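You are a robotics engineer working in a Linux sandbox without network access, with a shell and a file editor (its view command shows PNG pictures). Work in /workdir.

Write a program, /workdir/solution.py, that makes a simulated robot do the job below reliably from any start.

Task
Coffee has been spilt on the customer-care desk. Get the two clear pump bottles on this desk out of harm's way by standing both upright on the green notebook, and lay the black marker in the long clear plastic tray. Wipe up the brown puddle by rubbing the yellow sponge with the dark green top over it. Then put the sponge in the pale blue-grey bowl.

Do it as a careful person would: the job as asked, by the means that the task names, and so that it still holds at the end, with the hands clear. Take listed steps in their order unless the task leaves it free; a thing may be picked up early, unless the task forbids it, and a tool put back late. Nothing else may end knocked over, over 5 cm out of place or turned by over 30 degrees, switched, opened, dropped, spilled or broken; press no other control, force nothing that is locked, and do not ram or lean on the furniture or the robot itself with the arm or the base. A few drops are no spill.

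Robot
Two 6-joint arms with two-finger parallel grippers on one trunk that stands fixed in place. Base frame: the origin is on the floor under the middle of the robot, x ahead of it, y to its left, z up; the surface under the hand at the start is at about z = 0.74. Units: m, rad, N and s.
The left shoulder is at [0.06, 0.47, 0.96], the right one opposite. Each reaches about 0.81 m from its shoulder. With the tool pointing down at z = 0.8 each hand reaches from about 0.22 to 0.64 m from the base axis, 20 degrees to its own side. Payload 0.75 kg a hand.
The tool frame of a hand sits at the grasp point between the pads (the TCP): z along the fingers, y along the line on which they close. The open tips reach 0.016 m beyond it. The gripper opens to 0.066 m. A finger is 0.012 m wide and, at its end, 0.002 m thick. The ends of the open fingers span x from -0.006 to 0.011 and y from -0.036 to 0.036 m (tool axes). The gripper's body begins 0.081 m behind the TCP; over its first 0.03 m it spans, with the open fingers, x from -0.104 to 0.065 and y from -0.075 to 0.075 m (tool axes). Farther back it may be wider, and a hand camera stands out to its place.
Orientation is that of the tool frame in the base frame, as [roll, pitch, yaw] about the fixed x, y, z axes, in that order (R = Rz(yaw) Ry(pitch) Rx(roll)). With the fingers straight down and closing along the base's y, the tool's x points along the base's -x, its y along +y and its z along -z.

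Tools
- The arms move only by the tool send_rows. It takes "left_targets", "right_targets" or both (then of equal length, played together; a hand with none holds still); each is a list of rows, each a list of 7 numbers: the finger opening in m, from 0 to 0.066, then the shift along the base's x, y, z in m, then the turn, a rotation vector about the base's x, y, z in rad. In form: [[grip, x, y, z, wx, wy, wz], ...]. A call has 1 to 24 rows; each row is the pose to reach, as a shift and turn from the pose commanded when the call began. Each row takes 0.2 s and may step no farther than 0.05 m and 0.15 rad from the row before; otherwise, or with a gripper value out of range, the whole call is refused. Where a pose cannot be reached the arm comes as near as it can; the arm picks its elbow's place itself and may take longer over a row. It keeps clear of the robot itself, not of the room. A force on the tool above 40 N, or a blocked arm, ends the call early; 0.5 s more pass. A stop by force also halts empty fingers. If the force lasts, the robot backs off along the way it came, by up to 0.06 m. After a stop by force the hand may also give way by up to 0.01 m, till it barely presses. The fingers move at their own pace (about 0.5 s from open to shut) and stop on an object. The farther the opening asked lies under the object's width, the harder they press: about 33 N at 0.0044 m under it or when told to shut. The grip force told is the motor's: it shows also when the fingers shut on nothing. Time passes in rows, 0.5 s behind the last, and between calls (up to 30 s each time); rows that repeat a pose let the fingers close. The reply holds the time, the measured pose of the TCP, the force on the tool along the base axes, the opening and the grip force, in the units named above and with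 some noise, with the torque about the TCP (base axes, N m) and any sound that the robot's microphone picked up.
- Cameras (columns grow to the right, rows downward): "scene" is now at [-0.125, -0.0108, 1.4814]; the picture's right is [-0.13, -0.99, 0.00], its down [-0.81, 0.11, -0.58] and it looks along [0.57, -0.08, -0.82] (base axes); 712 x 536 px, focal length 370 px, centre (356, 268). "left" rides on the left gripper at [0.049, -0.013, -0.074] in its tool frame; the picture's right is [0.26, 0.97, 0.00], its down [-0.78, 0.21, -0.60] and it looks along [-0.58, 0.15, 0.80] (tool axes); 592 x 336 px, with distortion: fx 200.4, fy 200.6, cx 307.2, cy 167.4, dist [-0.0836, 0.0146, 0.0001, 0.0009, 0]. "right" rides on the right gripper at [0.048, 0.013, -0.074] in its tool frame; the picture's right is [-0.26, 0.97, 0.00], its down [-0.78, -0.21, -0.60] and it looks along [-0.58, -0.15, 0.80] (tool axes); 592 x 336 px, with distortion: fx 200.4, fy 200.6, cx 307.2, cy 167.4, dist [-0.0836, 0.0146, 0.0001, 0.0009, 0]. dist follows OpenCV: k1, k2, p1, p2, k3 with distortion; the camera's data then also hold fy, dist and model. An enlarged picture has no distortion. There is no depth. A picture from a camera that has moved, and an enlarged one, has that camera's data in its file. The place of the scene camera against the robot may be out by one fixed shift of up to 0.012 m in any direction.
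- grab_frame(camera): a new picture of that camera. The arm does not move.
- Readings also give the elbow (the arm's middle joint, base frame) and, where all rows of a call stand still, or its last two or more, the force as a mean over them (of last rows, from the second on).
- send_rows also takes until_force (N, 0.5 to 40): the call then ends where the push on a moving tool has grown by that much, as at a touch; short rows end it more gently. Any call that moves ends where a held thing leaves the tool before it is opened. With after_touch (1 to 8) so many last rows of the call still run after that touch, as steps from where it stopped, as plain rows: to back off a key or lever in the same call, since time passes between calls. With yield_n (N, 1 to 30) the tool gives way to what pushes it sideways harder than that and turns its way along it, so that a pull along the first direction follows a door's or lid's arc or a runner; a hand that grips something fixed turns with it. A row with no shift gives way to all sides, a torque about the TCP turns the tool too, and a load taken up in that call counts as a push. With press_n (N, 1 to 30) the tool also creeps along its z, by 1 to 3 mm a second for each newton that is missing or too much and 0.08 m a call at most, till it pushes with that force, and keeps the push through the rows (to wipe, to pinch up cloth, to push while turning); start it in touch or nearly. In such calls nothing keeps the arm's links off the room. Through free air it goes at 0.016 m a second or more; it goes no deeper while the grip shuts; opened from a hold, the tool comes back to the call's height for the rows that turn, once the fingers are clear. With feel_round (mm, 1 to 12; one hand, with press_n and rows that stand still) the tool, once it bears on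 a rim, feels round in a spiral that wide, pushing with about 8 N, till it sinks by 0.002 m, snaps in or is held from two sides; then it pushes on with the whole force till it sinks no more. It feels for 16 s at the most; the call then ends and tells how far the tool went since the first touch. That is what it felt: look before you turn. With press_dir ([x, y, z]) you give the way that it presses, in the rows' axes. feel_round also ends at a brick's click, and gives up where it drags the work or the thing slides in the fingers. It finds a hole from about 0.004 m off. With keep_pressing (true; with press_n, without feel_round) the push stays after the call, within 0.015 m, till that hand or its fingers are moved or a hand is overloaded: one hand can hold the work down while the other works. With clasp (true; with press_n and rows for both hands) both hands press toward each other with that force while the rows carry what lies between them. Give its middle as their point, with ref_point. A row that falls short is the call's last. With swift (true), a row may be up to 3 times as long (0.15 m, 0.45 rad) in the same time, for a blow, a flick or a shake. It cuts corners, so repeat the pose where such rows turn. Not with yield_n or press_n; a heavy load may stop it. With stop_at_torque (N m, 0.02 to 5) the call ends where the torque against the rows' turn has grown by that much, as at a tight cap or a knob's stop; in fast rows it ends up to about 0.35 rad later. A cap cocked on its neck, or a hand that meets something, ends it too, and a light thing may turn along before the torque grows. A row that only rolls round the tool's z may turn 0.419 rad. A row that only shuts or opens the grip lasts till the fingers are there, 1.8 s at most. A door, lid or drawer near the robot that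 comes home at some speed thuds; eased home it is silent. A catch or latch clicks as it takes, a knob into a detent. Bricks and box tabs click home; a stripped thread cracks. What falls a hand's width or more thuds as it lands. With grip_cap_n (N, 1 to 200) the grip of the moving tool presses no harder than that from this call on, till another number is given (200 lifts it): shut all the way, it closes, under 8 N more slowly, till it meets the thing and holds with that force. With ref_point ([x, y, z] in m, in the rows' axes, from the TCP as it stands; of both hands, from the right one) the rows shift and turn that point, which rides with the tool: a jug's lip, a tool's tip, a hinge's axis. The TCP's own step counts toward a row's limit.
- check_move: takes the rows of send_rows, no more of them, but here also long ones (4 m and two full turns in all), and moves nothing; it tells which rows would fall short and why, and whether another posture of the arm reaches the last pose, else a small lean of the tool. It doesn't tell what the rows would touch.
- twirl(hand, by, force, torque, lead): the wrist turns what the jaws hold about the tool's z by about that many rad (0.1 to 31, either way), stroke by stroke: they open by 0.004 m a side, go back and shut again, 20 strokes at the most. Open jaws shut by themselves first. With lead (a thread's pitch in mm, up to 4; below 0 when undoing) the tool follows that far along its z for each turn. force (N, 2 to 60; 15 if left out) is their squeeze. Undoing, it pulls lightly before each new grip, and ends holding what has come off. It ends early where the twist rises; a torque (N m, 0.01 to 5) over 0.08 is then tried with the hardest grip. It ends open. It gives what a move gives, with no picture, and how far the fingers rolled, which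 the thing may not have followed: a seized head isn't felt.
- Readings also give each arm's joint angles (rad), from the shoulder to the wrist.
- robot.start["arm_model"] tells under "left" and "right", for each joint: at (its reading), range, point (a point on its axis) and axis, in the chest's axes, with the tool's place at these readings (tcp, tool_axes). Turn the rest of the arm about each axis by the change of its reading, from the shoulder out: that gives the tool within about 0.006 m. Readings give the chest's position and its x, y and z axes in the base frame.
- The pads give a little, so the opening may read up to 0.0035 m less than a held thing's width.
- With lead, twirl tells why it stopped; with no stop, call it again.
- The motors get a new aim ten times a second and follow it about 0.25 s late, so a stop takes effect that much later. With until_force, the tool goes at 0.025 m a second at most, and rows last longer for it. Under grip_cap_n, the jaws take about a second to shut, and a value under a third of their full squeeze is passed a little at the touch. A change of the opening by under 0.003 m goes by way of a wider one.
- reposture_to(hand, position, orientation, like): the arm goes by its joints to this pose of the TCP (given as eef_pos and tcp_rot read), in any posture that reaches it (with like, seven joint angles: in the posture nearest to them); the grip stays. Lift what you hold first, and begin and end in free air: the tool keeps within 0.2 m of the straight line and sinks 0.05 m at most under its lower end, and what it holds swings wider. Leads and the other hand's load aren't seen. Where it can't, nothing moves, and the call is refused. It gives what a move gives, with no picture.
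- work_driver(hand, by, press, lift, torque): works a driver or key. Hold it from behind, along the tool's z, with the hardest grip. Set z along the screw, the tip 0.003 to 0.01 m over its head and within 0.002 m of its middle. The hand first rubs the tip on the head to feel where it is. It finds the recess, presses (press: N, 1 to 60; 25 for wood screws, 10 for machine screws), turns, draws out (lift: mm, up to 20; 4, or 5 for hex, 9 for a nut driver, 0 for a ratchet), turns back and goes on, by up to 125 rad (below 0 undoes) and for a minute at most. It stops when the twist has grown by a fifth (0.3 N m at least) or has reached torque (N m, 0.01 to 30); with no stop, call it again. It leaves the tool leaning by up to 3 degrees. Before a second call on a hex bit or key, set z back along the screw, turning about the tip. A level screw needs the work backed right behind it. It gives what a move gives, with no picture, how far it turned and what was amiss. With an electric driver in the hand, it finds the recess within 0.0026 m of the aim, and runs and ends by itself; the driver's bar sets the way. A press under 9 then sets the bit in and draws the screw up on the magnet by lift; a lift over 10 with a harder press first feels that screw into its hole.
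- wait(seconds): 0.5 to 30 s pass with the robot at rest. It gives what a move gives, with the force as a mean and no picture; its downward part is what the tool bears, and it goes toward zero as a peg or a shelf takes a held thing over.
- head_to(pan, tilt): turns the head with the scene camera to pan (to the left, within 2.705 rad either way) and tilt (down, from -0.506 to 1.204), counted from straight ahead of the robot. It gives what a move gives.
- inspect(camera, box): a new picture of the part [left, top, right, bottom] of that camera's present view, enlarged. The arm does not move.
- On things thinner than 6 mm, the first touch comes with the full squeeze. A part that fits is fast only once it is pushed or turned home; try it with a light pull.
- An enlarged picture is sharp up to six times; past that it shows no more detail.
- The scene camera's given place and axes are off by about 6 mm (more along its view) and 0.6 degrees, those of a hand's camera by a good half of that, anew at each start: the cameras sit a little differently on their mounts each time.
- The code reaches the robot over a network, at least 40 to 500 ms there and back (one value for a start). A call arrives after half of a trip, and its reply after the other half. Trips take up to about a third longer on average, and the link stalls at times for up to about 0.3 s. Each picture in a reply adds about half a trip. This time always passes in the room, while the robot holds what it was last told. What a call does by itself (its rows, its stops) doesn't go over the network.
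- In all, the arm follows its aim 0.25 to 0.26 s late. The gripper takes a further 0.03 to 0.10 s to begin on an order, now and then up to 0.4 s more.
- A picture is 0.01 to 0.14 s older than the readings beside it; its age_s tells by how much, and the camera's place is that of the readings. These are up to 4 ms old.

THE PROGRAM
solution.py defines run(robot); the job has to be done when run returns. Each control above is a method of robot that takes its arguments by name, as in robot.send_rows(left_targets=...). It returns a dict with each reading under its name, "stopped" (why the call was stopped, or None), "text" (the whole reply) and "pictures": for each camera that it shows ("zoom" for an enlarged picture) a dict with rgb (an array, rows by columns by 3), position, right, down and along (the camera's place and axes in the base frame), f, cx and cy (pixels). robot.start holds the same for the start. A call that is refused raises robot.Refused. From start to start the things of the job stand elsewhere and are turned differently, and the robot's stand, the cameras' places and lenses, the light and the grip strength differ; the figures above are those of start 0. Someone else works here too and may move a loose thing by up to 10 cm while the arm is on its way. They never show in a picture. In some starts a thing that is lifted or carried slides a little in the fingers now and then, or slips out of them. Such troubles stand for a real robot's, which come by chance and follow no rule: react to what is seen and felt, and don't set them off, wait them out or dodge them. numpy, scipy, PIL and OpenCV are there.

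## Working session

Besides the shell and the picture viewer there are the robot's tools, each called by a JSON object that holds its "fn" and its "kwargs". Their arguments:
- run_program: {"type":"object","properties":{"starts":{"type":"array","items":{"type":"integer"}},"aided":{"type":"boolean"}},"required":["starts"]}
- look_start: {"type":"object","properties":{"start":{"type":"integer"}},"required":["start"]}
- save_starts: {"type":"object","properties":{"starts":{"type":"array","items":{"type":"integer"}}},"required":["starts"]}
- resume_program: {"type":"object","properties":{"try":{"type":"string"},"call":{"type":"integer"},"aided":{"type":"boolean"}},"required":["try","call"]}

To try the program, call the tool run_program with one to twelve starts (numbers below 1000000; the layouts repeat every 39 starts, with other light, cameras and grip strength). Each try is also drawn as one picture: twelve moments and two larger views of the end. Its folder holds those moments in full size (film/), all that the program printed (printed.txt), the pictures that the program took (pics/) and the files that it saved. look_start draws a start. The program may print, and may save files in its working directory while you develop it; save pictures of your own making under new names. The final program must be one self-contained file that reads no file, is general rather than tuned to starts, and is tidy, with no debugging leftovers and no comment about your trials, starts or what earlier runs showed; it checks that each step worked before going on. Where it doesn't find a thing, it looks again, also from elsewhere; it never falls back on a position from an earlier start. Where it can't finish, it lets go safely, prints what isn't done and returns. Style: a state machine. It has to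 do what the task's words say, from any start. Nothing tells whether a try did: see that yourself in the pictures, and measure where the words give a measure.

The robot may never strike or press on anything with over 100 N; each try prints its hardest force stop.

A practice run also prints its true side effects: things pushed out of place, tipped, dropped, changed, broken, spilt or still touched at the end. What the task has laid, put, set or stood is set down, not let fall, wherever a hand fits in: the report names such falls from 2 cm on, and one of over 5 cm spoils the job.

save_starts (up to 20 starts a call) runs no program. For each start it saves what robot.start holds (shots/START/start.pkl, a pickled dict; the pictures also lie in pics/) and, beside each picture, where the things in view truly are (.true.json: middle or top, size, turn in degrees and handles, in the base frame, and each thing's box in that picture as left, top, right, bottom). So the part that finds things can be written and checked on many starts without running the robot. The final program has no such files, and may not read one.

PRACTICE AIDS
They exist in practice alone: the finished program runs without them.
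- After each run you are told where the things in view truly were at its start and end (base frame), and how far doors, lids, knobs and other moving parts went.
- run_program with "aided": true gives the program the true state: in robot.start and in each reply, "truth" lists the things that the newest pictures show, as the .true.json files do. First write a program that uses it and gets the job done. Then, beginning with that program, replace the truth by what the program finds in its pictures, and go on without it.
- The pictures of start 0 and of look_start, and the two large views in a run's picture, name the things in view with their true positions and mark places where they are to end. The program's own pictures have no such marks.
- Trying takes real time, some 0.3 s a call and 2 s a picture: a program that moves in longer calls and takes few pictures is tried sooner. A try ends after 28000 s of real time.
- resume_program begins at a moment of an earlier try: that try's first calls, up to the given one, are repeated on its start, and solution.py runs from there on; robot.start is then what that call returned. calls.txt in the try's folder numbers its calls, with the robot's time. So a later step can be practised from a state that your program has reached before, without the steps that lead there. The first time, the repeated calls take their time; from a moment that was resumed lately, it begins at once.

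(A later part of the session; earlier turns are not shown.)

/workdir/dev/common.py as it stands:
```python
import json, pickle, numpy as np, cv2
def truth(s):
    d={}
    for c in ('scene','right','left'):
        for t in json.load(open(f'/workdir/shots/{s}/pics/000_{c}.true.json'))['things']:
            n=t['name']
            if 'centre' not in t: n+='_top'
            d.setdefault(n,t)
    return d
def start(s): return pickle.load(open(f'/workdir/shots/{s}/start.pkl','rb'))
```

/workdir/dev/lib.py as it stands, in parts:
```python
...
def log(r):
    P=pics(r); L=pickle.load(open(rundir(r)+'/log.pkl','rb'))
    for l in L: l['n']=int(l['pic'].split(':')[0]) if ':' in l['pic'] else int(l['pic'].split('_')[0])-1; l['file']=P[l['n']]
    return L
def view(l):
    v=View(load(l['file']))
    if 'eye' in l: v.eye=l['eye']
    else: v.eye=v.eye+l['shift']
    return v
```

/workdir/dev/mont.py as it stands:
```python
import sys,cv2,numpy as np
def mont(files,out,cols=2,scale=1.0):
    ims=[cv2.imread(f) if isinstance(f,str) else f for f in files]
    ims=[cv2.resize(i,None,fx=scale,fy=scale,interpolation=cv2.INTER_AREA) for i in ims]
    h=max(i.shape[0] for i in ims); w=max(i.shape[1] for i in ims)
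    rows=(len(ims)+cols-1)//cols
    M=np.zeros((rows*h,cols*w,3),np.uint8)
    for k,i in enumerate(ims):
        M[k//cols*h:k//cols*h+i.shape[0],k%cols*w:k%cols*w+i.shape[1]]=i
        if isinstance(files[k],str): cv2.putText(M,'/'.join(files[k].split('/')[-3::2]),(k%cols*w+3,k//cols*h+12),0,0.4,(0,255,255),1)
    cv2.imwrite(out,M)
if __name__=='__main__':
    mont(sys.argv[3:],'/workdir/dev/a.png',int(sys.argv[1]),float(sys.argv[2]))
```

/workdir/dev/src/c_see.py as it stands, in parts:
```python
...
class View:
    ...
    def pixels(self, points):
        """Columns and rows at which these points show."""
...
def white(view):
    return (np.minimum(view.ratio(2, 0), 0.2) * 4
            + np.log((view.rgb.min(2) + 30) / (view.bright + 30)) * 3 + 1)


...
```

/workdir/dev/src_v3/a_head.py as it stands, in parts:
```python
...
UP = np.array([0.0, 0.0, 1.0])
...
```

{"fn": "run_program", "kwargs": {"starts": [2,29,4,5,6,7,8,9], "aided": true}}

```text
start 2: the program ran to its end; ended at 405 s after 190 calls; force stops 0; side effects: none; picture: runs/023_start2/film.png
truly, at the start (base frame, m): front sanitizer bottle middle [0.546, 0.078, 0.835], turned 77.0 degrees; notebook middle [0.363, 0.242, 0.746], turned 35.0 degrees; back sanitizer bottle middle [0.574, -0.08, 0.831], turned -122.0 degrees; marker middle [0.48, -0.233, 0.749], turned -180.0 degrees; acrylic pen tray top [0.402, -0.33, 0.743], turned 180.0 degrees; sponge middle [0.31, 0.016, 0.756]; plastic bowl middle [0.342, -0.167, 0.768], turned 8.0 degrees; back sanitizer bottle pump middle [0.572, -0.084, 0.942], slid to -0.0 (shut 0.0, open 0.013); acrylic pen tray middle [0.402, -0.33, 0.764], turned 180.0 degrees; marker cap middle [0.479, -0.281, 0.75], turned -180.0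 degrees; mug middle [0.59, 0.73, 0.787], turned 20.0 degrees; front sanitizer bottle pump middle [0.548, 0.074, 0.95], slid to -0.0 (shut 0.0, open 0.013); control key middle [0.591, -0.334, 0.754], slid to 0.0 (shut 0.0, open 0.003); caps key middle [0.616, -0.306, 0.756], slid to 0.0 (shut 0.0, open 0.003); shift key middle [0.609, -0.324, 0.755], slid to 0.0 (shut 0.0, open 0.003); tab key middle [0.625, -0.289, 0.757], slid to 0.0 (shut 0.0, open 0.003)
truly, at the end (base frame, m): front sanitizer bottle middle [0.349, 0.292, 0.848], turned 84.0 degrees; notebook middle [0.363, 0.242, 0.746], turned 35.0 degrees; back sanitizer bottle middle [0.396, 0.202, 0.844], turned -95.0 degrees; marker middle [0.412, -0.329, 0.753], turned 88.0 degrees; acrylic pen tray top [0.402, -0.33, 0.743], turned 180.0 degrees; sponge middle [0.339, -0.162, 0.76]; plastic bowl middle [0.34, -0.163, 0.768], turned 8.0 degrees; front sanitizer bottle pump middle [0.351, 0.289, 0.963], slid to -0.0 (shut 0.0, open 0.013); back sanitizer bottle pump middle [0.396, 0.198, 0.955], slid to -0.0 (shut 0.0, open 0.013); marker cap middle [0.364, -0.327, 0.754], turned 88.0 degrees; acrylic pen tray middle [0.402, -0.33, 0.764], turned 180.0 degrees; ticket card middle [0.57, 0.42, 0.74], turned -87.0 degrees; mug middle [0.59, 0.73, 0.787], turned 20.0 degrees
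truly, parts that move: back sanitizer bottle pump slides from 0 (shut) to 13 (open) mm: -0 at the start, -0 to -0 on the way, -0 at the end; front sanitizer bottle pump slides from 0 (shut) to 13 (open) mm: -0 at the start, -0 to -0 on the way, -0 at the end; control key slides from 0 (shut) to 3 (open) mm: 0 at the start, 0 to 0 on the way, 0 at the end; caps key slides from 0 (shut) to 3 (open) mm: 0 at the start, 0 to 0 on the way, 0 at the end; shift key slides from 0 (shut) to 3 (open) mm: 0 at the start, 0 to 0 on the way, 0 at the end; tab key slides from 0 (shut) to 3 (open) mm: 0 at the start, 0 to 0 on the way, 0 at the end; tick key slides from 0 (shut) to 3 (open) mm: 0 at the start, 0 to 0 on the way, 0 at the end; escape key slides from 0 (shut) to 3 (open) mm: 0 at the start, 0 to 0 on the way, 0 at the end
Setback in fetch_bottle: the bottle is no longer there
Setback in fetch_bottle: the bottle is no longer there
Setback in fetch_bottle: the bottle is no longer there
The job is done.

start 29: the program ran to its end; ended at 304 s after 179 calls; force stops 0; side effects: sponge was laid on the spill, not wiped over it; picture: runs/023_start29/film.png
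truly, at the start (base frame, m): front sanitizer bottle middle [0.365, 0.398, 0.835], turned 164.0 degrees; notebook middle [0.202, 0.321, 0.746], turned -35.0 degrees; back sanitizer bottle middle [0.574, 0.409, 0.831], turned -80.0 degrees; marker middle [0.539, 0.139, 0.749], turned -135.0 degrees; acrylic pen tray top [0.554, 0.016, 0.743], turned -135.0 degrees; sponge middle [0.269, 0.184, 0.756]; plastic bowl middle [0.399, 0.093, 0.768], turned -68.0 degrees; front sanitizer bottle pump middle [0.369, 0.4, 0.95], slid to -0.0 (shut 0.0, open 0.013); back sanitizer bottle pump middle [0.575, 0.405, 0.942], slid to -0.0 (shut 0.0, open 0.013); acrylic pen tray middle [0.554, 0.016, 0.764], turned -135.0 degrees; extension card middle [0.247, 0.545, 0.74], turned -49.0 degrees; marker cap middle [0.572, 0.105, 0.75], turned -135.0 degrees; ticket card middle [0.141, 0.665, 0.74], turned -42.0 degrees; pencil middle [0.227, 0.735, 0.743], turned -135.0 degrees
truly, at the end (base frame, m): front sanitizer bottle middle [0.224, 0.281, 0.848], turned 129.0 degrees; notebook middle [0.202, 0.321, 0.746], turned -35.0 degrees; back sanitizer bottle middle [0.231, 0.359, 0.844], turned -99.0 degrees; marker middle [0.539, 0.139, 0.749], turned -135.0 degrees; acrylic pen tray top [0.554, 0.016, 0.743], turned -135.0 degrees; sponge middle [0.269, 0.184, 0.756]; plastic bowl middle [0.399, 0.093, 0.768], turned -68.0 degrees; back sanitizer bottle pump middle [0.231, 0.355, 0.955], slid to -0.0 (shut 0.0, open 0.013); front sanitizer bottle pump middle [0.228, 0.281, 0.963], slid to -0.0 (shut 0.0, open 0.013); extension card middle [0.247, 0.545, 0.74], turned -49.0 degrees
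truly, parts that move: front sanitizer bottle pump slides from 0 (shut) to 13 (open) mm: -0 at the start, -0 to -0 on the way, -0 at the end; back sanitizer bottle pump slides from 0 (shut) to 13 (open) mm: -0 at the start, -0 to -0 on the way, -0 at the end; escape key slides from 0 (shut) to 3 (open) mm: 0 at the start, 0 to 0 on the way, 0 at the end; tick key slides from 0 (shut) to 3 (open) mm: 0 at the start, 0 to 0 on the way, 0 at the end; one key slides from 0 (shut) to 3 (open) mm: 0 at the start, 0 to 0 on the way, 0 at the end; tab key slides from 0 (shut) to 3 (open) mm: 0 at the start, 0 to 0 on the way, 0 at the end; caps key slides from 0 (shut) to 3 (open) mm: 0 at the start, 0 to 0 on the way, 0 at the end; function one key slides from 0 (shut) to 3 (open) mm: 0 at the start, 0 to 0 on the way, 0 at the end
Setback in fetch_bottle: the hand does not see the bottle where it was
Setback in survey: not to be seen: notebook
Setback in survey: not to be seen: notebook
Setback in survey: not to be seen: notebook
Setback in survey: not to be seen: notebook
Not done: standing both bottles on the notebook; laying the marker in the tray; wiping up the puddle; putting the sponge in the bowl

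start 4: the program ran to its end; ended at 259 s after 134 calls; force stops 0; side effects: sponge was laid on the spill, not wiped over it; picture: runs/023_start4/film.png
truly, at the start (base frame, m): front sanitizer bottle middle [0.514, 0.063, 0.835], turned 128.0 degrees; notebook middle [0.395, 0.268, 0.746], turned -162.0 degrees; back sanitizer bottle middle [0.61, 0.04, 0.831], turned 180.0 degrees; marker middle [0.48, -0.233, 0.749], turned -180.0 degrees; acrylic pen tray top [0.402, -0.33, 0.743], turned 180.0 degrees; sponge middle [0.327, 0.054, 0.756]; plastic bowl middle [0.332, -0.171, 0.768], turned -73.0 degrees; front sanitizer bottle pump middle [0.518, 0.062, 0.95], slid to -0.0 (shut 0.0, open 0.013); back sanitizer bottle pump middle [0.606, 0.039, 0.942], slid to -0.0 (shut 0.0, open 0.013); extension card middle [0.56, 0.26, 0.74], turned -94.0 degrees; acrylic pen tray middle [0.402, -0.33, 0.764], turned 180.0 degrees; marker cap middle [0.479, -0.281, 0.75], turned -180.0 degrees
truly, at the end (base frame, m): front sanitizer bottle middle [0.514, 0.063, 0.835], turned 128.0 degrees; notebook middle [0.395, 0.268, 0.746], turned -162.0 degrees; back sanitizer bottle middle [0.61, 0.04, 0.831], turned 180.0 degrees; marker middle [0.48, -0.233, 0.749], turned -180.0 degrees; acrylic pen tray top [0.402, -0.33, 0.743], turned 180.0 degrees; sponge middle [0.327, 0.054, 0.756]; plastic bowl middle [0.332, -0.171, 0.768], turned -73.0 degrees; acrylic pen tray middle [0.402, -0.33, 0.764], turned 180.0 degrees; marker cap middle [0.479, -0.281, 0.75], turned -180.0 degrees; ticket card middle [0.57, 0.42, 0.74], turned -87.0 degrees; mug middle [0.59, 0.73, 0.787], turned 20.0 degrees
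truly, parts that move: front sanitizer bottle pump slides from 0 (shut) to 13 (open) mm: -0 at the start, -0 to -0 on the way, -0 at the end; back sanitizer bottle pump slides from 0 (shut) to 13 (open) mm: -0 at the start, -0 to -0 on the way, -0 at the end; escape key slides from 0 (shut) to 3 (open) mm: 0 at the start, 0 to 0 on the way, 0 at the end; tick key slides from 0 (shut) to 3 (open) mm: 0 at the start, 0 to 0 on the way, 0 at the end; one key slides from 0 (shut) to 3 (open) mm: 0 at the start, 0 to 0 on the way, 0 at the end
Setback in fetch_bottle: the hand does not see the bottle where it was
Setback in fetch_bottle: the hand does not see the bottle where it was
Setback in fetch_bottle: the hand does not see the bottle where it was
Setback in fetch_bottle: the hand does not see the bottle where it was
Setback in fetch_bottle: the hand does not see the bottle where it was
Setback in fetch_bottle: the hand does not see the bottle where it was
Setback in fetch_bottle: the hand does not see the bottle where it was
Setback in fetch_bottle: the hand does not see the bottle where it was
Not done: standing both bottles on the notebook; laying the marker in the tray; wiping up the puddle; putting the sponge in the bowl

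start 5: the program ran to its end; ended at 364 s after 199 calls; force stops 0; side effects: none; picture: runs/023_start5/film.png
truly, at the start (base frame, m): front sanitizer bottle middle [0.485, -0.055, 0.835], turned 71.0 degrees; notebook middle [0.291, 0.137, 0.746], turned -153.0 degrees; back sanitizer bottle middle [0.621, -0.105, 0.831], turned 126.0 degrees; marker middle [0.43, -0.283, 0.749], turned -180.0 degrees; acrylic pen tray top [0.352, -0.38, 0.743], turned 180.0 degrees; sponge middle [0.274, -0.049, 0.756]; plastic bowl middle [0.291, -0.215, 0.768], turned 87.0 degrees; front sanitizer bottle pump middle [0.487, -0.059, 0.95], slid to -0.0 (shut 0.0, open 0.013); back sanitizer bottle pump middle [0.618, -0.102, 0.942], slid to -0.0 (shut 0.0, open 0.013); acrylic pen tray middle [0.352, -0.38, 0.764], turned 180.0 degrees; marker cap middle [0.429, -0.33, 0.75], turned -180.0 degrees; control key middle [0.541, -0.384, 0.754], slid to 0.0 (shut 0.0, open 0.003); tick key middle [0.582, -0.32, 0.758], slid to 0.0 (shut 0.0, open 0.003); tab key middle [0.575, -0.339, 0.757], slid to 0.0 (shut 0.0, open 0.003); caps key middle [0.566, -0.356, 0.756], slid to 0.0 (shut 0.0, open 0.003); shift key middle [0.559, -0.374, 0.755], slid to 0.0 (shut 0.0, open 0.003)
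truly, at the end (base frame, m): front sanitizer bottle middle [0.267, 0.187, 0.848], turned 100.0 degrees; notebook middle [0.291, 0.137, 0.746], turned -153.0 degrees; back sanitizer bottle middle [0.327, 0.107, 0.844], turned 158.0 degrees; marker middle [0.367, -0.387, 0.753], turned 85.0 degrees; acrylic pen tray top [0.353, -0.385, 0.743], turned 177.0 degrees; sponge middle [0.265, -0.26, 0.76]; plastic bowl middle [0.265, -0.259, 0.768], turned 88.0 degrees; acrylic pen tray middle [0.353, -0.385, 0.764], turned 177.0 degrees; marker cap middle [0.32, -0.382, 0.754], turned 85.0 degrees; front sanitizer bottle pump middle [0.27, 0.185, 0.963], slid to -0.0 (shut 0.0, open 0.013); mug middle [0.54, 0.68, 0.787], turned 20.0 degrees; control key middle [0.541, -0.384, 0.754], slid to 0.0 (shut 0.0, open 0.003); function key middle [0.561, -0.398, 0.754], slid to 0.0 (shut 0.0, open 0.003); ticket card middle [0.52, 0.37, 0.74], turned -87.0 degrees; shift key middle [0.559, -0.374, 0.755], slid to 0.0 (shut 0.0, open 0.003); alt key middle [0.58, -0.411, 0.754], slid to 0.0 (shut 0.0, open 0.003)
truly, parts that move: front sanitizer bottle pump slides from 0 (shut) to 13 (open) mm: -0 at the start, -0 to -0 on the way, -0 at the end; back sanitizer bottle pump slides from 0 (shut) to 13 (open) mm: -0 at the start, -0 to -0 on the way, -0 at the end; control key slides from 0 (shut) to 3 (open) mm: 0 at the start, 0 to 0 on the way, 0 at the end; tick key slides from 0 (shut) to 3 (open) mm: 0 at the start, 0 to 0 on the way, 0 at the end; tab key slides from 0 (shut) to 3 (open) mm: 0 at the start, 0 to 0 on the way, 0 at the end; caps key slides from 0 (shut) to 3 (open) mm: 0 at the start, 0 to 0 on the way, 0 at the end; shift key slides from 0 (shut) to 3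 (open) mm: 0 at the start, 0 to 0 on the way, 0 at the end; escape key slides from 0 (shut) to 3 (open) mm: 0 at the start, 0 to 0 on the way, 0 at the end
Setback in fetch_bottle: the bottle is no longer there
Setback in fetch_bottle: the bottle is no longer there
The job is done.

start 6: the program ran to its end; ended at 336 s after 174 calls; force stops 0; side effects: none; picture: runs/023_start6/film.png
truly, at the start (base frame, m): front sanitizer bottle middle [0.513, -0.094, 0.835], turned 101.0 degrees; notebook middle [0.341, 0.026, 0.746], turned -87.0 degrees; back sanitizer bottle middle [0.681, -0.208, 0.831], turned 103.0 degrees; marker middle [0.479, -0.383, 0.749], turned -180.0 degrees; acrylic pen tray top [0.402, -0.48, 0.743], turned 180.0 degrees; sponge middle [0.307, -0.14, 0.756]; plastic bowl middle [0.34, -0.31, 0.768], turned 180.0 degrees; mug middle [0.59, 0.58, 0.787], turned 20.0 degrees; coaching phone speaker key middle [0.641, 0.681, 0.78], slid to 0.0 (shut 0.0, open 0.002); coaching phone mute key middle [0.659, 0.681, 0.801], slid to 0.0 (shut 0.0, open 0.002); front sanitizer bottle pump middle [0.516, -0.097, 0.95], slid to -0.0 (shut 0.0, open 0.013); coaching phone hold key middle [0.677, 0.681, 0.823], slid to 0.0 (shut 0.0, open 0.002); coaching phone hash key middle [0.641, 0.715, 0.78], slid to 0.0 (shut 0.0, open 0.002); coaching phone nine key middle [0.653, 0.715, 0.795], slid to 0.0 (shut 0.0, open 0.002); coaching phone six key middle [0.665, 0.715, 0.809], slid to 0.0 (shut 0.0, open 0.002); coaching phone zero key middle [0.641, 0.736, 0.78], slid to 0.0 (shut 0.0, open 0.002)
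truly, at the end (base frame, m): front sanitizer bottle middle [0.378, 0.046, 0.848], turned 120.0 degrees; notebook middle [0.341, 0.026, 0.746], turned -87.0 degrees; back sanitizer bottle middle [0.278, 0.019, 0.844], turned 146.0 degrees; marker middle [0.406, -0.489, 0.753], turned 92.0 degrees; acrylic pen tray top [0.402, -0.485, 0.743], turned -179.0 degrees; sponge middle [0.339, -0.313, 0.761]; plastic bowl middle [0.338, -0.313, 0.768], turned 180.0 degrees; marker cap middle [0.359, -0.49, 0.754], turned 92.0 degrees; acrylic pen tray middle [0.402, -0.485, 0.764], turned -179.0 degrees; mug middle [0.59, 0.58, 0.787], turned 20.0 degrees; control key middle [0.591, -0.484, 0.754], slid to 0.0 (shut 0.0, open 0.003); function key middle [0.61, -0.498, 0.754], slid to 0.0 (shut 0.0, open 0.003); shift key middle [0.609, -0.474, 0.755], slid to 0.0 (shut 0.0, open 0.003); caps key middle [0.616, -0.456, 0.756], slid to 0.0 (shut 0.0, open 0.003); alt key middle [0.63, -0.511, 0.754], slid to 0.0 (shut 0.0, open 0.003); tab key middle [0.625, -0.439, 0.757], slid to 0.0 (shut 0.0, open 0.003)
truly, parts that move: coaching phone speaker key slides from 0 (shut) to 2 (open) mm: 0 at the start, 0 to 0 on the way, 0 at the end; coaching phone mute key slides from 0 (shut) to 2 (open) mm: 0 at the start, 0 to 0 on the way, 0 at the end; front sanitizer bottle pump slides from 0 (shut) to 13 (open) mm: -0 at the start, -0 to -0 on the way, -0 at the end; coaching phone hold key slides from 0 (shut) to 2 (open) mm: 0 at the start, 0 to 0 on the way, 0 at the end; coaching phone hash key slides from 0 (shut) to 2 (open) mm: 0 at the start, 0 to 0 on the way, 0 at the end; coaching phone nine key slides from 0 (shut) to 2 (open) mm: 0 at the start, 0 to 0 on the way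, 0 at the end; coaching phone six key slides from 0 (shut) to 2 (open) mm: 0 at the start, 0 to 0 on the way, 0 at the end; coaching phone zero key slides from 0 (shut) to 2 (open) mm: 0 at the start, 0 to 0 on the way, 0 at the end
The job is done.

start 7: the program ran to its end; ended at 283 s after 134 calls; force stops 0; side effects: sponge was laid on the spill, not wiped over it; picture: runs/023_start7/film.png
truly, at the start (base frame, m): front sanitizer bottle middle [0.562, 0.02, 0.835], turned 13.0 degrees; notebook middle [0.381, 0.129, 0.746], turned 153.0 degrees; back sanitizer bottle middle [0.654, -0.117, 0.831], turned 39.0 degrees; marker middle [0.53, -0.283, 0.749], turned -180.0 degrees; acrylic pen tray top [0.452, -0.38, 0.743], turned 180.0 degrees; sponge middle [0.37, -0.06, 0.756]; plastic bowl middle [0.373, -0.203, 0.768], turned -84.0 degrees; front sanitizer bottle pump middle [0.56, 0.016, 0.95], slid to -0.0 (shut 0.0, open 0.013); back sanitizer bottle pump middle [0.657, -0.114, 0.942], slid to -0.0 (shut 0.0, open 0.013); acrylic pen tray middle [0.452, -0.38, 0.764], turned 180.0 degrees; marker cap middle [0.529, -0.331, 0.75], turned -180.0 degrees; extension card middle [0.61, 0.21, 0.74], turned -94.0 degrees
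truly, at the end (base frame, m): front sanitizer bottle middle [0.562, 0.02, 0.835], turned 13.0 degrees; notebook middle [0.381, 0.129, 0.746], turned 153.0 degrees; back sanitizer bottle middle [0.654, -0.117, 0.831], turned 39.0 degrees; marker middle [0.53, -0.283, 0.749], turned -180.0 degrees; acrylic pen tray top [0.452, -0.38, 0.743], turned 180.0 degrees; sponge middle [0.37, -0.06, 0.756]; plastic bowl middle [0.373, -0.203, 0.768], turned -84.0 degrees; acrylic pen tray middle [0.452, -0.38, 0.764], turned 180.0 degrees; marker cap middle [0.529, -0.331, 0.75], turned -180.0 degrees; mug middle [0.64, 0.68, 0.787], turned 20.0 degrees
truly, parts that move: front sanitizer bottle pump slides from 0 (shut) to 13 (open) mm: -0 at the start, -0 to -0 on the way, -0 at the end; back sanitizer bottle pump slides from 0 (shut) to 13 (open) mm: -0 at the start, -0 to -0 on the way, -0 at the end; escape key slides from 0 (shut) to 3 (open) mm: 0 at the start, 0 to 0 on the way, 0 at the end; tick key slides from 0 (shut) to 3 (open) mm: 0 at the start, 0 to 0 on the way, 0 at the end
Setback in fetch_bottle: the hand does not see the bottle where it was
Setback in fetch_bottle: the hand does not see the bottle where it was
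Setback in fetch_bottle: the hand does not see the bottle where it was
Setback in fetch_bottle: the hand does not see the bottle where it was
Setback in fetch_bottle: the hand does not see the bottle where it was
Setback in fetch_bottle: the hand does not see the bottle where it was
Setback in fetch_bottle: the hand does not see the bottle where it was
Setback in fetch_bottle: the hand does not see the bottle where it was
Not done: standing both bottles on the notebook; laying the marker in the tray; wiping up the puddle; putting the sponge in the bowl

start 8: the program ran to its end; ended at 372 s after 197 calls; force stops 1, the hardest at 40 N; side effects: none; picture: runs/023_start8/film.png
truly, at the start (base frame, m): front sanitizer bottle middle [0.555, -0.08, 0.835], turned -80.0 degrees; notebook middle [0.386, 0.124, 0.746], turned 166.0 degrees; back sanitizer bottle middle [0.611, -0.215, 0.831], turned 179.0 degrees; marker middle [0.48, -0.333, 0.749], turned -180.0 degrees; acrylic pen tray top [0.402, -0.43, 0.743], turned 180.0 degrees; sponge middle [0.294, -0.116, 0.756]; plastic bowl middle [0.34, -0.26, 0.768], turned 180.0 degrees; back sanitizer bottle pump middle [0.607, -0.216, 0.942], slid to -0.0 (shut 0.0, open 0.013); front sanitizer bottle pump middle [0.552, -0.078, 0.95], slid to -0.0 (shut 0.0, open 0.013); marker cap middle [0.479, -0.381, 0.75], turned -180.0 degrees; acrylic pen tray middle [0.402, -0.43, 0.764], turned 180.0 degrees; control key middle [0.591, -0.434, 0.754], slid to 0.0 (shut 0.0, open 0.003); caps key middle [0.616, -0.406, 0.756], slid to 0.0 (shut 0.0, open 0.003); tab key middle [0.625, -0.389, 0.757], slid to 0.0 (shut 0.0, open 0.003); shift key middle [0.609, -0.424, 0.755], slid to 0.0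 (shut 0.0, open 0.003); tick key middle [0.632, -0.37, 0.758], slid to 0.0 (shut 0.0, open 0.003)
truly, at the end (base frame, m): front sanitizer bottle middle [0.413, 0.166, 0.848], turned -73.0 degrees; notebook middle [0.386, 0.124, 0.746], turned 166.0 degrees; back sanitizer bottle middle [0.371, 0.086, 0.844], turned -145.0 degrees; marker middle [0.411, -0.435, 0.753], turned 93.0 degrees; acrylic pen tray top [0.402, -0.433, 0.743], turned -179.0 degrees; sponge middle [0.339, -0.258, 0.76]; plastic bowl middle [0.339, -0.259, 0.768], turned -179.0 degrees; marker cap middle [0.364, -0.437, 0.754], turned 93.0 degrees; acrylic pen tray middle [0.402, -0.433, 0.764], turned -179.0 degrees; front sanitizer bottle pump middle [0.409, 0.168, 0.963], slid to -0.0 (shut 0.0, open 0.013); mug middle [0.59, 0.63, 0.787], turned 20.0 degrees; control key middle [0.591, -0.434, 0.754], slid to 0.0 (shut 0.0, open 0.003); function key middle [0.611, -0.448, 0.754], slid to 0.0 (shut 0.0, open 0.003); shift key middle [0.609, -0.424, 0.755], slid to 0.0 (shut 0.0, open 0.003); alt key middle [0.63, -0.461, 0.754], slid to 0.0 (shut 0.0, open 0.003); caps key middle [0.616, -0.406, 0.756], slid to 0.0 (shut 0.0, open 0.003)
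truly, parts that move: back sanitizer bottle pump slides from 0 (shut) to 13 (open) mm: -0 at the start, -0 to -0 on the way, -0 at the end; front sanitizer bottle pump slides from 0 (shut) to 13 (open) mm: -0 at the start, -0 to -0 on the way, -0 at the end; control key slides from 0 (shut) to 3 (open) mm: 0 at the start, 0 to 0 on the way, 0 at the end; caps key slides from 0 (shut) to 3 (open) mm: 0 at the start, 0 to 0 on the way, 0 at the end; tab key slides from 0 (shut) to 3 (open) mm: 0 at the start, 0 to 0 on the way, 0 at the end; shift key slides from 0 (shut) to 3 (open) mm: 0 at the start, 0 to 0 on the way, 0 at the end; tick key slides from 0 (shut) to 3 (open) mm: 0 at the start, 0 to 0 on the way, 0 at the end; function key slides from 0 (shut) to 3 (open) mm: 0 at the start, 0 to 0 on the way, 0 at the end
Setback in carry_bottle: stopped in row 6 (left hand): the force on the tool passed its limit at 40 N (the readings are from after the stop); the commanded pose is now the measured one
The job is done.

start 9: the program ran to its end; ended at 228 s after 97 calls; force stops 0; side effects: sponge was laid on the spill, not wiped over it; picture: runs/023_start9/film.png
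truly, at the start (base frame, m): front sanitizer bottle middle [0.529, -0.003, 0.835], turned 121.0 degrees; notebook middle [0.351, 0.107, 0.746], turned 166.0 degrees; back sanitizer bottle middle [0.672, -0.138, 0.831], turned 155.0 degrees; marker middle [0.48, -0.283, 0.749], turned -180.0 degrees; acrylic pen tray top [0.402, -0.38, 0.743], turned 180.0 degrees; sponge middle [0.325, -0.075, 0.756]; plastic bowl middle [0.34, -0.21, 0.768], turned 180.0 degrees; front sanitizer bottle pump middle [0.533, -0.004, 0.95], slid to -0.0 (shut 0.0, open 0.013); acrylic pen tray middle [0.402, -0.38, 0.764], turned 180.0 degrees; marker cap middle [0.479, -0.331, 0.75], turned -180.0 degrees; back sanitizer bottle pump middle [0.668, -0.137, 0.942], slid to -0.0 (shut 0.0, open 0.013); mug middle [0.59, 0.68, 0.787], turned 20.0 degrees; control key middle [0.591, -0.384, 0.754], slid to 0.0 (shut 0.0, open 0.003); caps key middle [0.616, -0.356, 0.756], slid to 0.0 (shut 0.0, open 0.003); tick key middle [0.632, -0.32, 0.758], slid to 0.0 (shut 0.0, open 0.003); tab key middle [0.625, -0.339, 0.757], slid to 0.0 (shut 0.0, open 0.003)
truly, at the end (base frame, m): front sanitizer bottle middle [0.529, -0.003, 0.835], turned 121.0 degrees; notebook middle [0.351, 0.107, 0.746], turned 166.0 degrees; back sanitizer bottle middle [0.672, -0.138, 0.831], turned 155.0 degrees; marker middle [0.48, -0.283, 0.749], turned -180.0 degrees; acrylic pen tray top [0.402, -0.38, 0.743], turned 180.0 degrees; sponge middle [0.325, -0.075, 0.756]; plastic bowl middle [0.34, -0.21, 0.768], turned 180.0 degrees; acrylic pen tray middle [0.402, -0.38, 0.764], turned 180.0 degrees; marker cap middle [0.479, -0.331, 0.75], turned -180.0 degrees; mug middle [0.59, 0.68, 0.787], turned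 20.0 degrees; control key middle [0.591, -0.384, 0.754], slid to 0.0 (shut 0.0, open 0.003); ticket card middle [0.57, 0.37, 0.74], turned -87.0 degrees; function key middle [0.611, -0.398, 0.754], slid to 0.0 (shut 0.0, open 0.003)
truly, parts that move: front sanitizer bottle pump slides from 0 (shut) to 13 (open) mm: -0 at the start, -0 to -0 on the way, -0 at the end; back sanitizer bottle pump slides from 0 (shut) to 13 (open) mm: -0 at the start, -0 to -0 on the way, -0 at the end; control key slides from 0 (shut) to 3 (open) mm: 0 at the start, 0 to 0 on the way, 0 at the end; caps key slides from 0 (shut) to 3 (open) mm: 0 at the start, 0 to 0 on the way, 0 at the end; tick key slides from 0 (shut) to 3 (open) mm: 0 at the start, 0 to 0 on the way, 0 at the end; tab key slides from 0 (shut) to 3 (open) mm: 0 at the start, 0 to 0 on the way, 0 at the end; shift key slides from 0 (shut) to 3 (open) mm: 0 at the start, 0 to 0 on the way, 0 at the end; function key slides from 0 (shut) to 3 (open) mm: 0 at the start, 0 to 0 on the way, 0 at the end
Setback in fetch_bottle: the bottle is no longer there
Setback in fetch_bottle: the bottle is no longer there
Setback in fetch_bottle: the hand does not see the bottle where it was
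Setback in fetch_bottle: the bottle is no longer there
Setback in fetch_bottle: the bottle is no longer there
Setback in fetch_bottle: the hand does not see the bottle where it was
Setback in fetch_bottle: the hand does not see the bottle where it was
Setback in fetch_bottle: the bottle is no longer there
Not done: standing both bottles on the notebook; laying the marker in the tray; wiping up the puddle; putting the sponge in the bowl
```

```bash
cd /workdir/dev; for s in 4 7 9 2 5; do echo "== $s"; grep -E "find bottle|see .*bottle|SETBACK" ../runs/023_start$s/out.txt | head -8 | cut -c1-150; done; cat > t21.py <<'E'
from lib import *
ims=[]
for r in sys.argv[1:]:
    L=[l for l in log(r) if l['thing']=='bottle' and l['state']=='fetch_bottle'][:2]
    for l in L:
        v=view(l); im=cv2.imread(l['file'])
        for n in ['front sanitizer bottle pump','back sanitizer bottle pump']:
            if n in l['T']: cv2.circle(im,tuple(int(x) for x in v.pixels(np.array(l['T'][n]['handles'][0])-UP*.048)),2,(0,0,255),-1)
        cv2.putText(im,r+' %d'%l['n'],(5,25),0,.7,(0,255,255),2); ims.append(im)
mont(ims,'a.png',3,1)
E
python t21.py 023_start4 023_start7 023_start9 023_start2 023_start5
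```

```text
== 4
10  find bottle True 0.77 0.76 [0.5368 0.0502 0.91  ] h10 tilt0.0 [ 23. -13.  -3.]
12  see 012:left bottle 0.40 [0.5368 0.051  0.91  ] h-35 tilt0.0 [ 23. -12.  -3.]
15  see 015:left bottle 0.84 [0.5205 0.0729 0.9201] h-23 tilt3.0 [ 7. 10.  7.]
17  see 017:left bottle 0.81 [0.5205 0.0711 0.92  ] h-30 tilt2.8 [7. 8. 7.]
19  see 019:left bottle
19 SETBACK Setback('the hand does not see the bottle where it was')
25  find bottle True 0.76 0.75 [0.5368 0.0502 0.91  ] h10 tilt0.0 [ 23. -13.  -3.]
27  see 027:left bottle 0.41 [0.5401 0.0502 0.91  ] h-32 tilt0.0 [ 26. -13.  -3.]
== 7
11  find bottle True 0.72 0.63 [ 0.6509 -0.1198  0.91  ] h-6 tilt0.0 [-3. -3.  5.]
13  see 013:left bottle 0.49 [ 0.5723 -0.0049  0.91  ] h-43 tilt0.0 [ 10. -25.  -3.]
16  see 016:left bottle 0.81 [0.5518 0.0066 0.9166] h-51 tilt2.3 [-10. -13.   4.]
18  see 018:left bottle 0.83 [0.5538 0.0106 0.916 ] h-19 tilt2.6 [-8. -9.  3.]
20  see 020:left bottle
20 SETBACK Setback('the hand does not see the bottle where it was')
26  find bottle True 0.71 0.63 [ 0.6509 -0.1198  0.91  ] h-6 tilt0.0 [-3. -3.  5.]
28  see 028:left bottle 0.44 [ 0.5721 -0.0037  0.91  ] h-41 tilt0.0 [ 10. -24.  -3.]
== 9
10  find bottle True 0.74 0.67 [ 0.6735 -0.13    0.91  ] h-1 tilt0.0 [2. 8. 5.]
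12  see 012:left bottle 0.05 [0.5794 0.0357 0.91  ] h-26 tilt0.0 [50. 39. -3.]
12 SETBACK Setback('the bottle is no longer there')
18  find bottle True 0.73 0.65 [ 0.6735 -0.13    0.91  ] h-1 tilt0.0 [2. 8. 5.]
20  see 020:left bottle 0.12 0.04 [ 0.5269 -0.0256  0.91  ] h-49 tilt0.0 [ -2. -23.  -3.]
20 SETBACK Setback('the bottle is no longer there')
26  find bottle True 0.73 0.66 [ 0.6735 -0.13    0.91  ] h-1 tilt0.0 [2. 8. 5.]
28  see 028:left bottle 0.36 0.04 [0.5232 0.0035 0.91  ] h-45 tilt0.0 [-6.  6. -3.]
== 2
10  find bottle True 0.72 0.63 [ 0.5663 -0.0774  0.91  ] h-13 tilt0.0 [-8.  3.  5.]
12  see 012:left bottle 0.54 [0.5452 0.0888 0.91  ] h-33 tilt0.0 [-1. 11. -3.]
15  see 015:left bottle 0.83 [0.5579 0.0839 0.9074] h-14 tilt1.0 [12.  6. -6.]
17  see 017:left bottle 0.75 [0.5569 0.0836 0.9086] h-30 tilt1.1 [11.  6. -4.]
19  see 019:left bottle 0.74 [0.5565 0.0834 0.9093] h-27 tilt1.0 [10.  5. -4.]
22  see 022:left bottle
26  see 026:left bottle
28  see 028:left bottle
== 5
11  find bottle True 0.79 0.68 [ 0.4973 -0.0486  0.91  ] h-1 tilt0.0 [12.  6. -3.]
13  see 013:right bottle
13 SETBACK Setback('the bottle is no longer there')
19  find bottle True 0.78 0.69 [ 0.4973 -0.0486  0.91  ] h-1 tilt0.0 [12.  6. -3.]
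21  see 021:right bottle
21 SETBACK Setback('the bottle is no longer there')
27  find bottle True 0.78 0.68 [ 0.4973 -0.0486  0.91  ] h-1 tilt0.0 [12.  6. -3.]
29  see 029:right bottle 0.28 [ 0.4703 -0.0506  0.91  ] h46 tilt0.0 [-15.   4.  -3.]
```

View /workdir/dev/a.png

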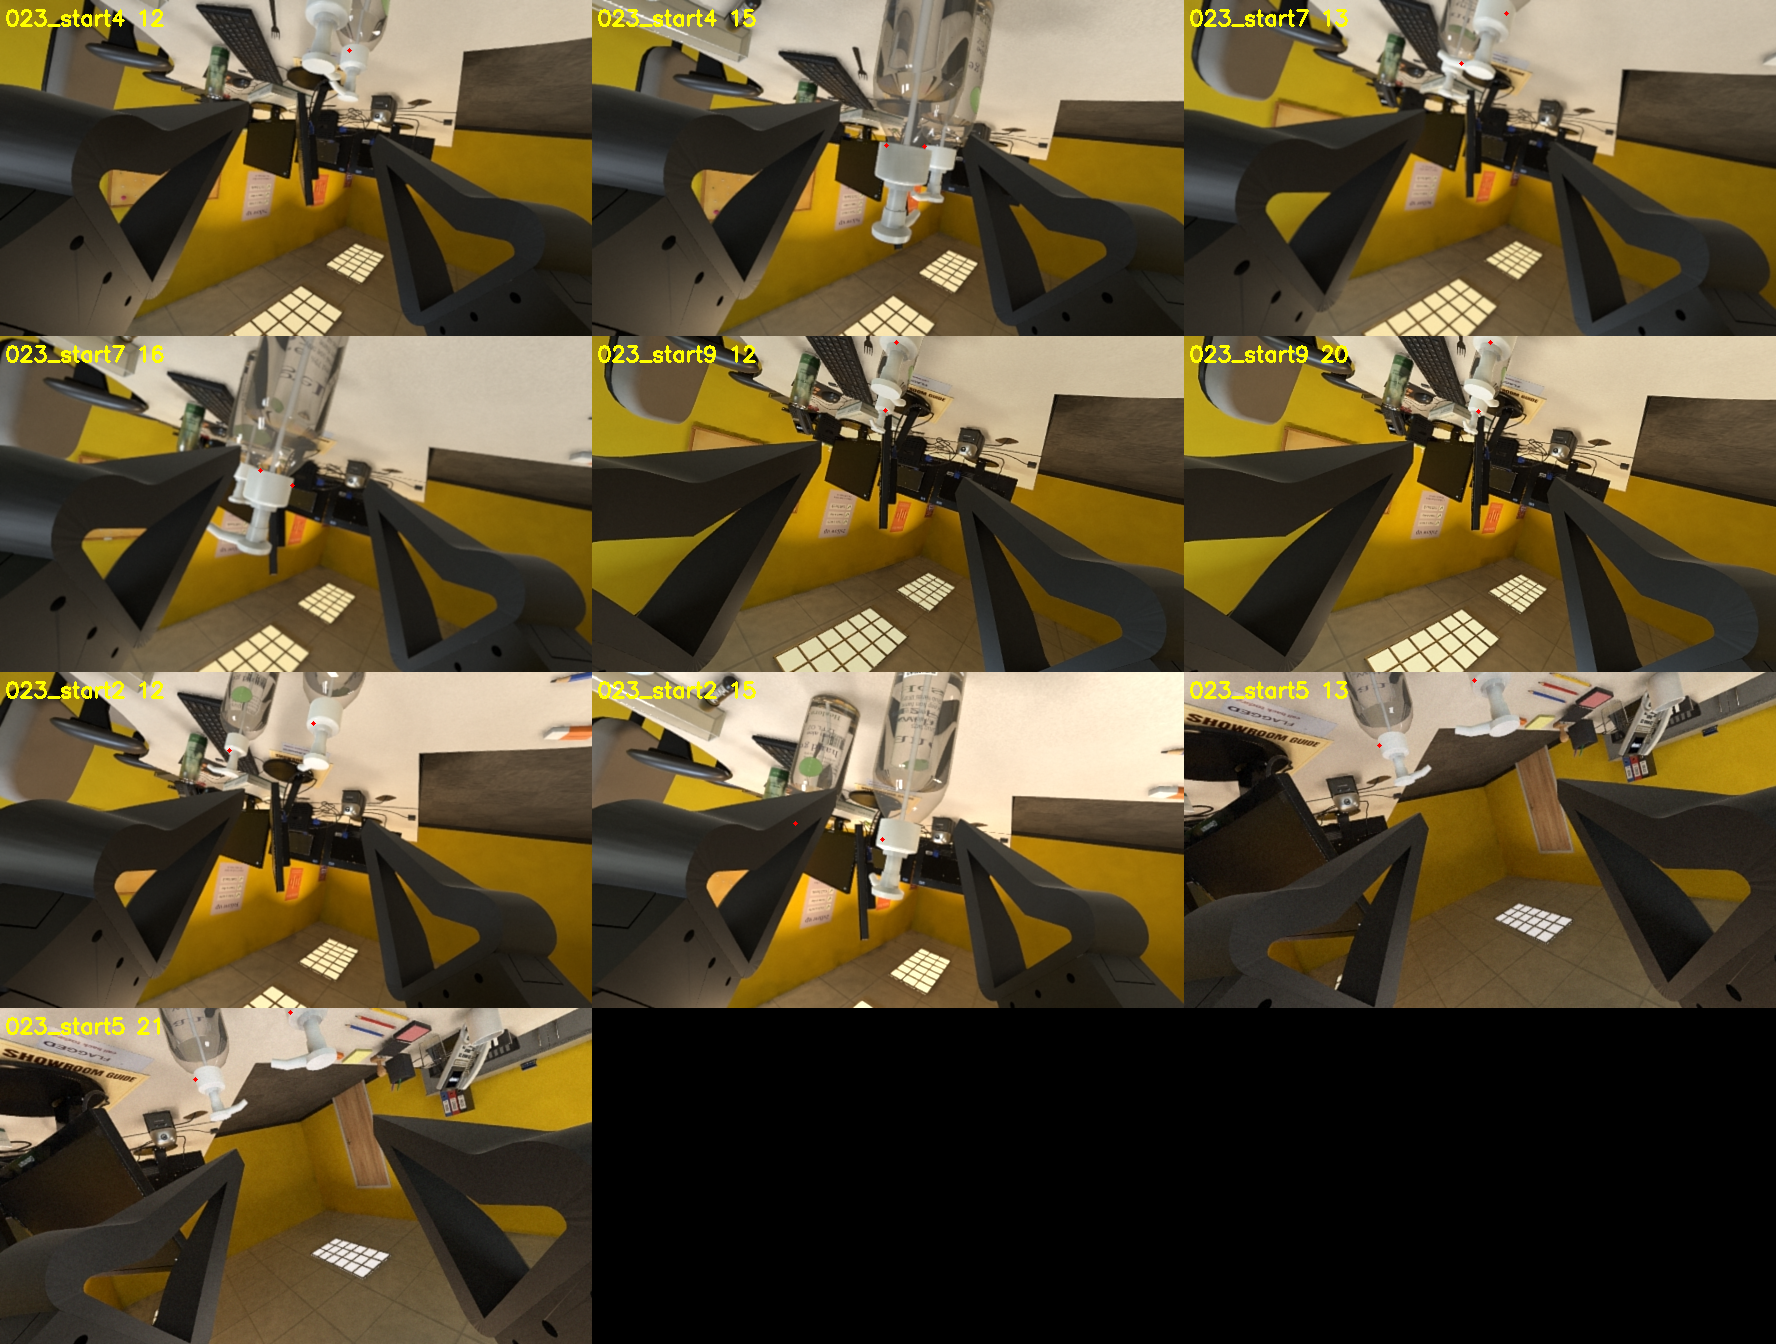

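```bash
cd /workdir/dev && cat > t22.py <<'E'
from lib import *
ims=[]
for r in sorted(glob.glob('../runs/023_*')):
    r=os.path.basename(r)
    L=[l for l in log(r) if l['thing']=='bottle' and l['kind']=='close']
    print(r,' '.join('%s%d:%s'%(l['state'][0],l['n'],'%.2f'%l['fits'][0][2] if l['fits'] else '--') for l in L[:24]))
    for st in('fetch_bottle','carry_bottle'):
      for l in [l for l in L if not l['fits'] and l['state']==st][:1]:
        v=view(l); im=cv2.imread(l['file']); w=white(v)
        cv2.putText(im,r[4:]+' %d'%l['n'],(155,25),0,.7,(0,255,255),2); ims.append(np.hstack([im[:,150:450],cv2.cvtColor(np.uint8(np.clip(w[:,150:450]*80+128,0,255)),cv2.COLOR_GRAY2BGR)]))
mont(ims,'a.png',3,1)
E
python t22.py
```

```text
023_start2 f15:0.83 f17:0.75 f19:0.74 c22:-- c26:-- c28:-- c30:-- c32:-- c34:-- c36:-- c38:-- c40:-- f80:0.89 f82:0.81 f84:0.82 c87:0.78 c91:0.81 c93:-- c95:-- c97:-- c99:0.83 c101:0.84 c103:0.84 c105:0.84
023_start29 f16:0.64 f18:0.58 f20:-- f31:0.65 f33:0.60 f35:0.66 c38:0.81 c42:0.72 c44:-- c46:0.72 c48:0.64 f64:0.86 f66:0.76 f68:0.77 f70:0.81 c73:0.82 c77:0.81 c79:0.75 c81:0.74 c83:0.73 c85:0.73 c87:0.73 c89:0.70 c91:--
023_start4 f15:0.84 f17:0.81 f19:-- f30:0.83 f32:0.75 f36:-- f47:0.83 f49:0.74 f52:-- f63:0.82 f65:0.76 f67:-- f78:0.84 f80:0.74 f82:-- f93:0.83 f95:0.73 f97:-- f108:0.84 f110:0.80 f113:-- f124:0.84 f126:0.75 f128:--
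023_start5 f32:0.85 f34:0.81 f36:0.86 c40:0.79 c44:-- c46:0.45 c48:-- c50:-- c52:-- c54:-- c56:0.86 c58:0.84 c60:0.82 f78:0.81 f80:0.85 f82:0.89 f84:0.90 c87:0.79 c91:0.83 c93:0.80 c95:0.79 c97:-- c99:-- c101:0.41
023_start6 f15:0.86 f17:0.86 f19:0.88 f21:0.85 c24:0.74 c28:0.72 c30:0.74 c32:0.77 c34:0.79 c36:-- c38:0.80 f54:0.85 f56:0.86 f58:0.91 c61:0.84 c65:0.86 c67:0.87 c69:0.83 c71:0.80 c73:0.76 c75:0.77 c77:0.79 c79:0.79 c81:0.84
023_start7 f16:0.81 f18:0.83 f20:-- f31:0.86 f33:0.82 f35:-- f46:0.83 f48:0.83 f50:-- f61:0.81 f63:0.83 f65:-- f76:0.85 f78:0.82 f80:-- f91:0.81 f93:0.82 f95:-- f106:0.81 f108:0.83 f113:-- f124:0.84 f126:0.83 f128:--
023_start8 f16:0.86 f18:0.85 f20:0.91 c24:0.79 f40:0.83 f42:0.88 f44:0.89 c47:0.79 c51:0.80 c53:0.80 c55:0.81 c57:0.77 c59:0.76 c61:0.79 c63:0.78 c65:0.77 f81:0.79 f83:0.88 f85:0.90 c88:0.81 c92:0.83 c94:0.81 c96:0.80 c98:0.82
023_start9 f31:0.84 f33:0.91 f35:-- f62:0.86 f64:0.88 f67:-- f78:0.84 f80:0.90 f83:--
```

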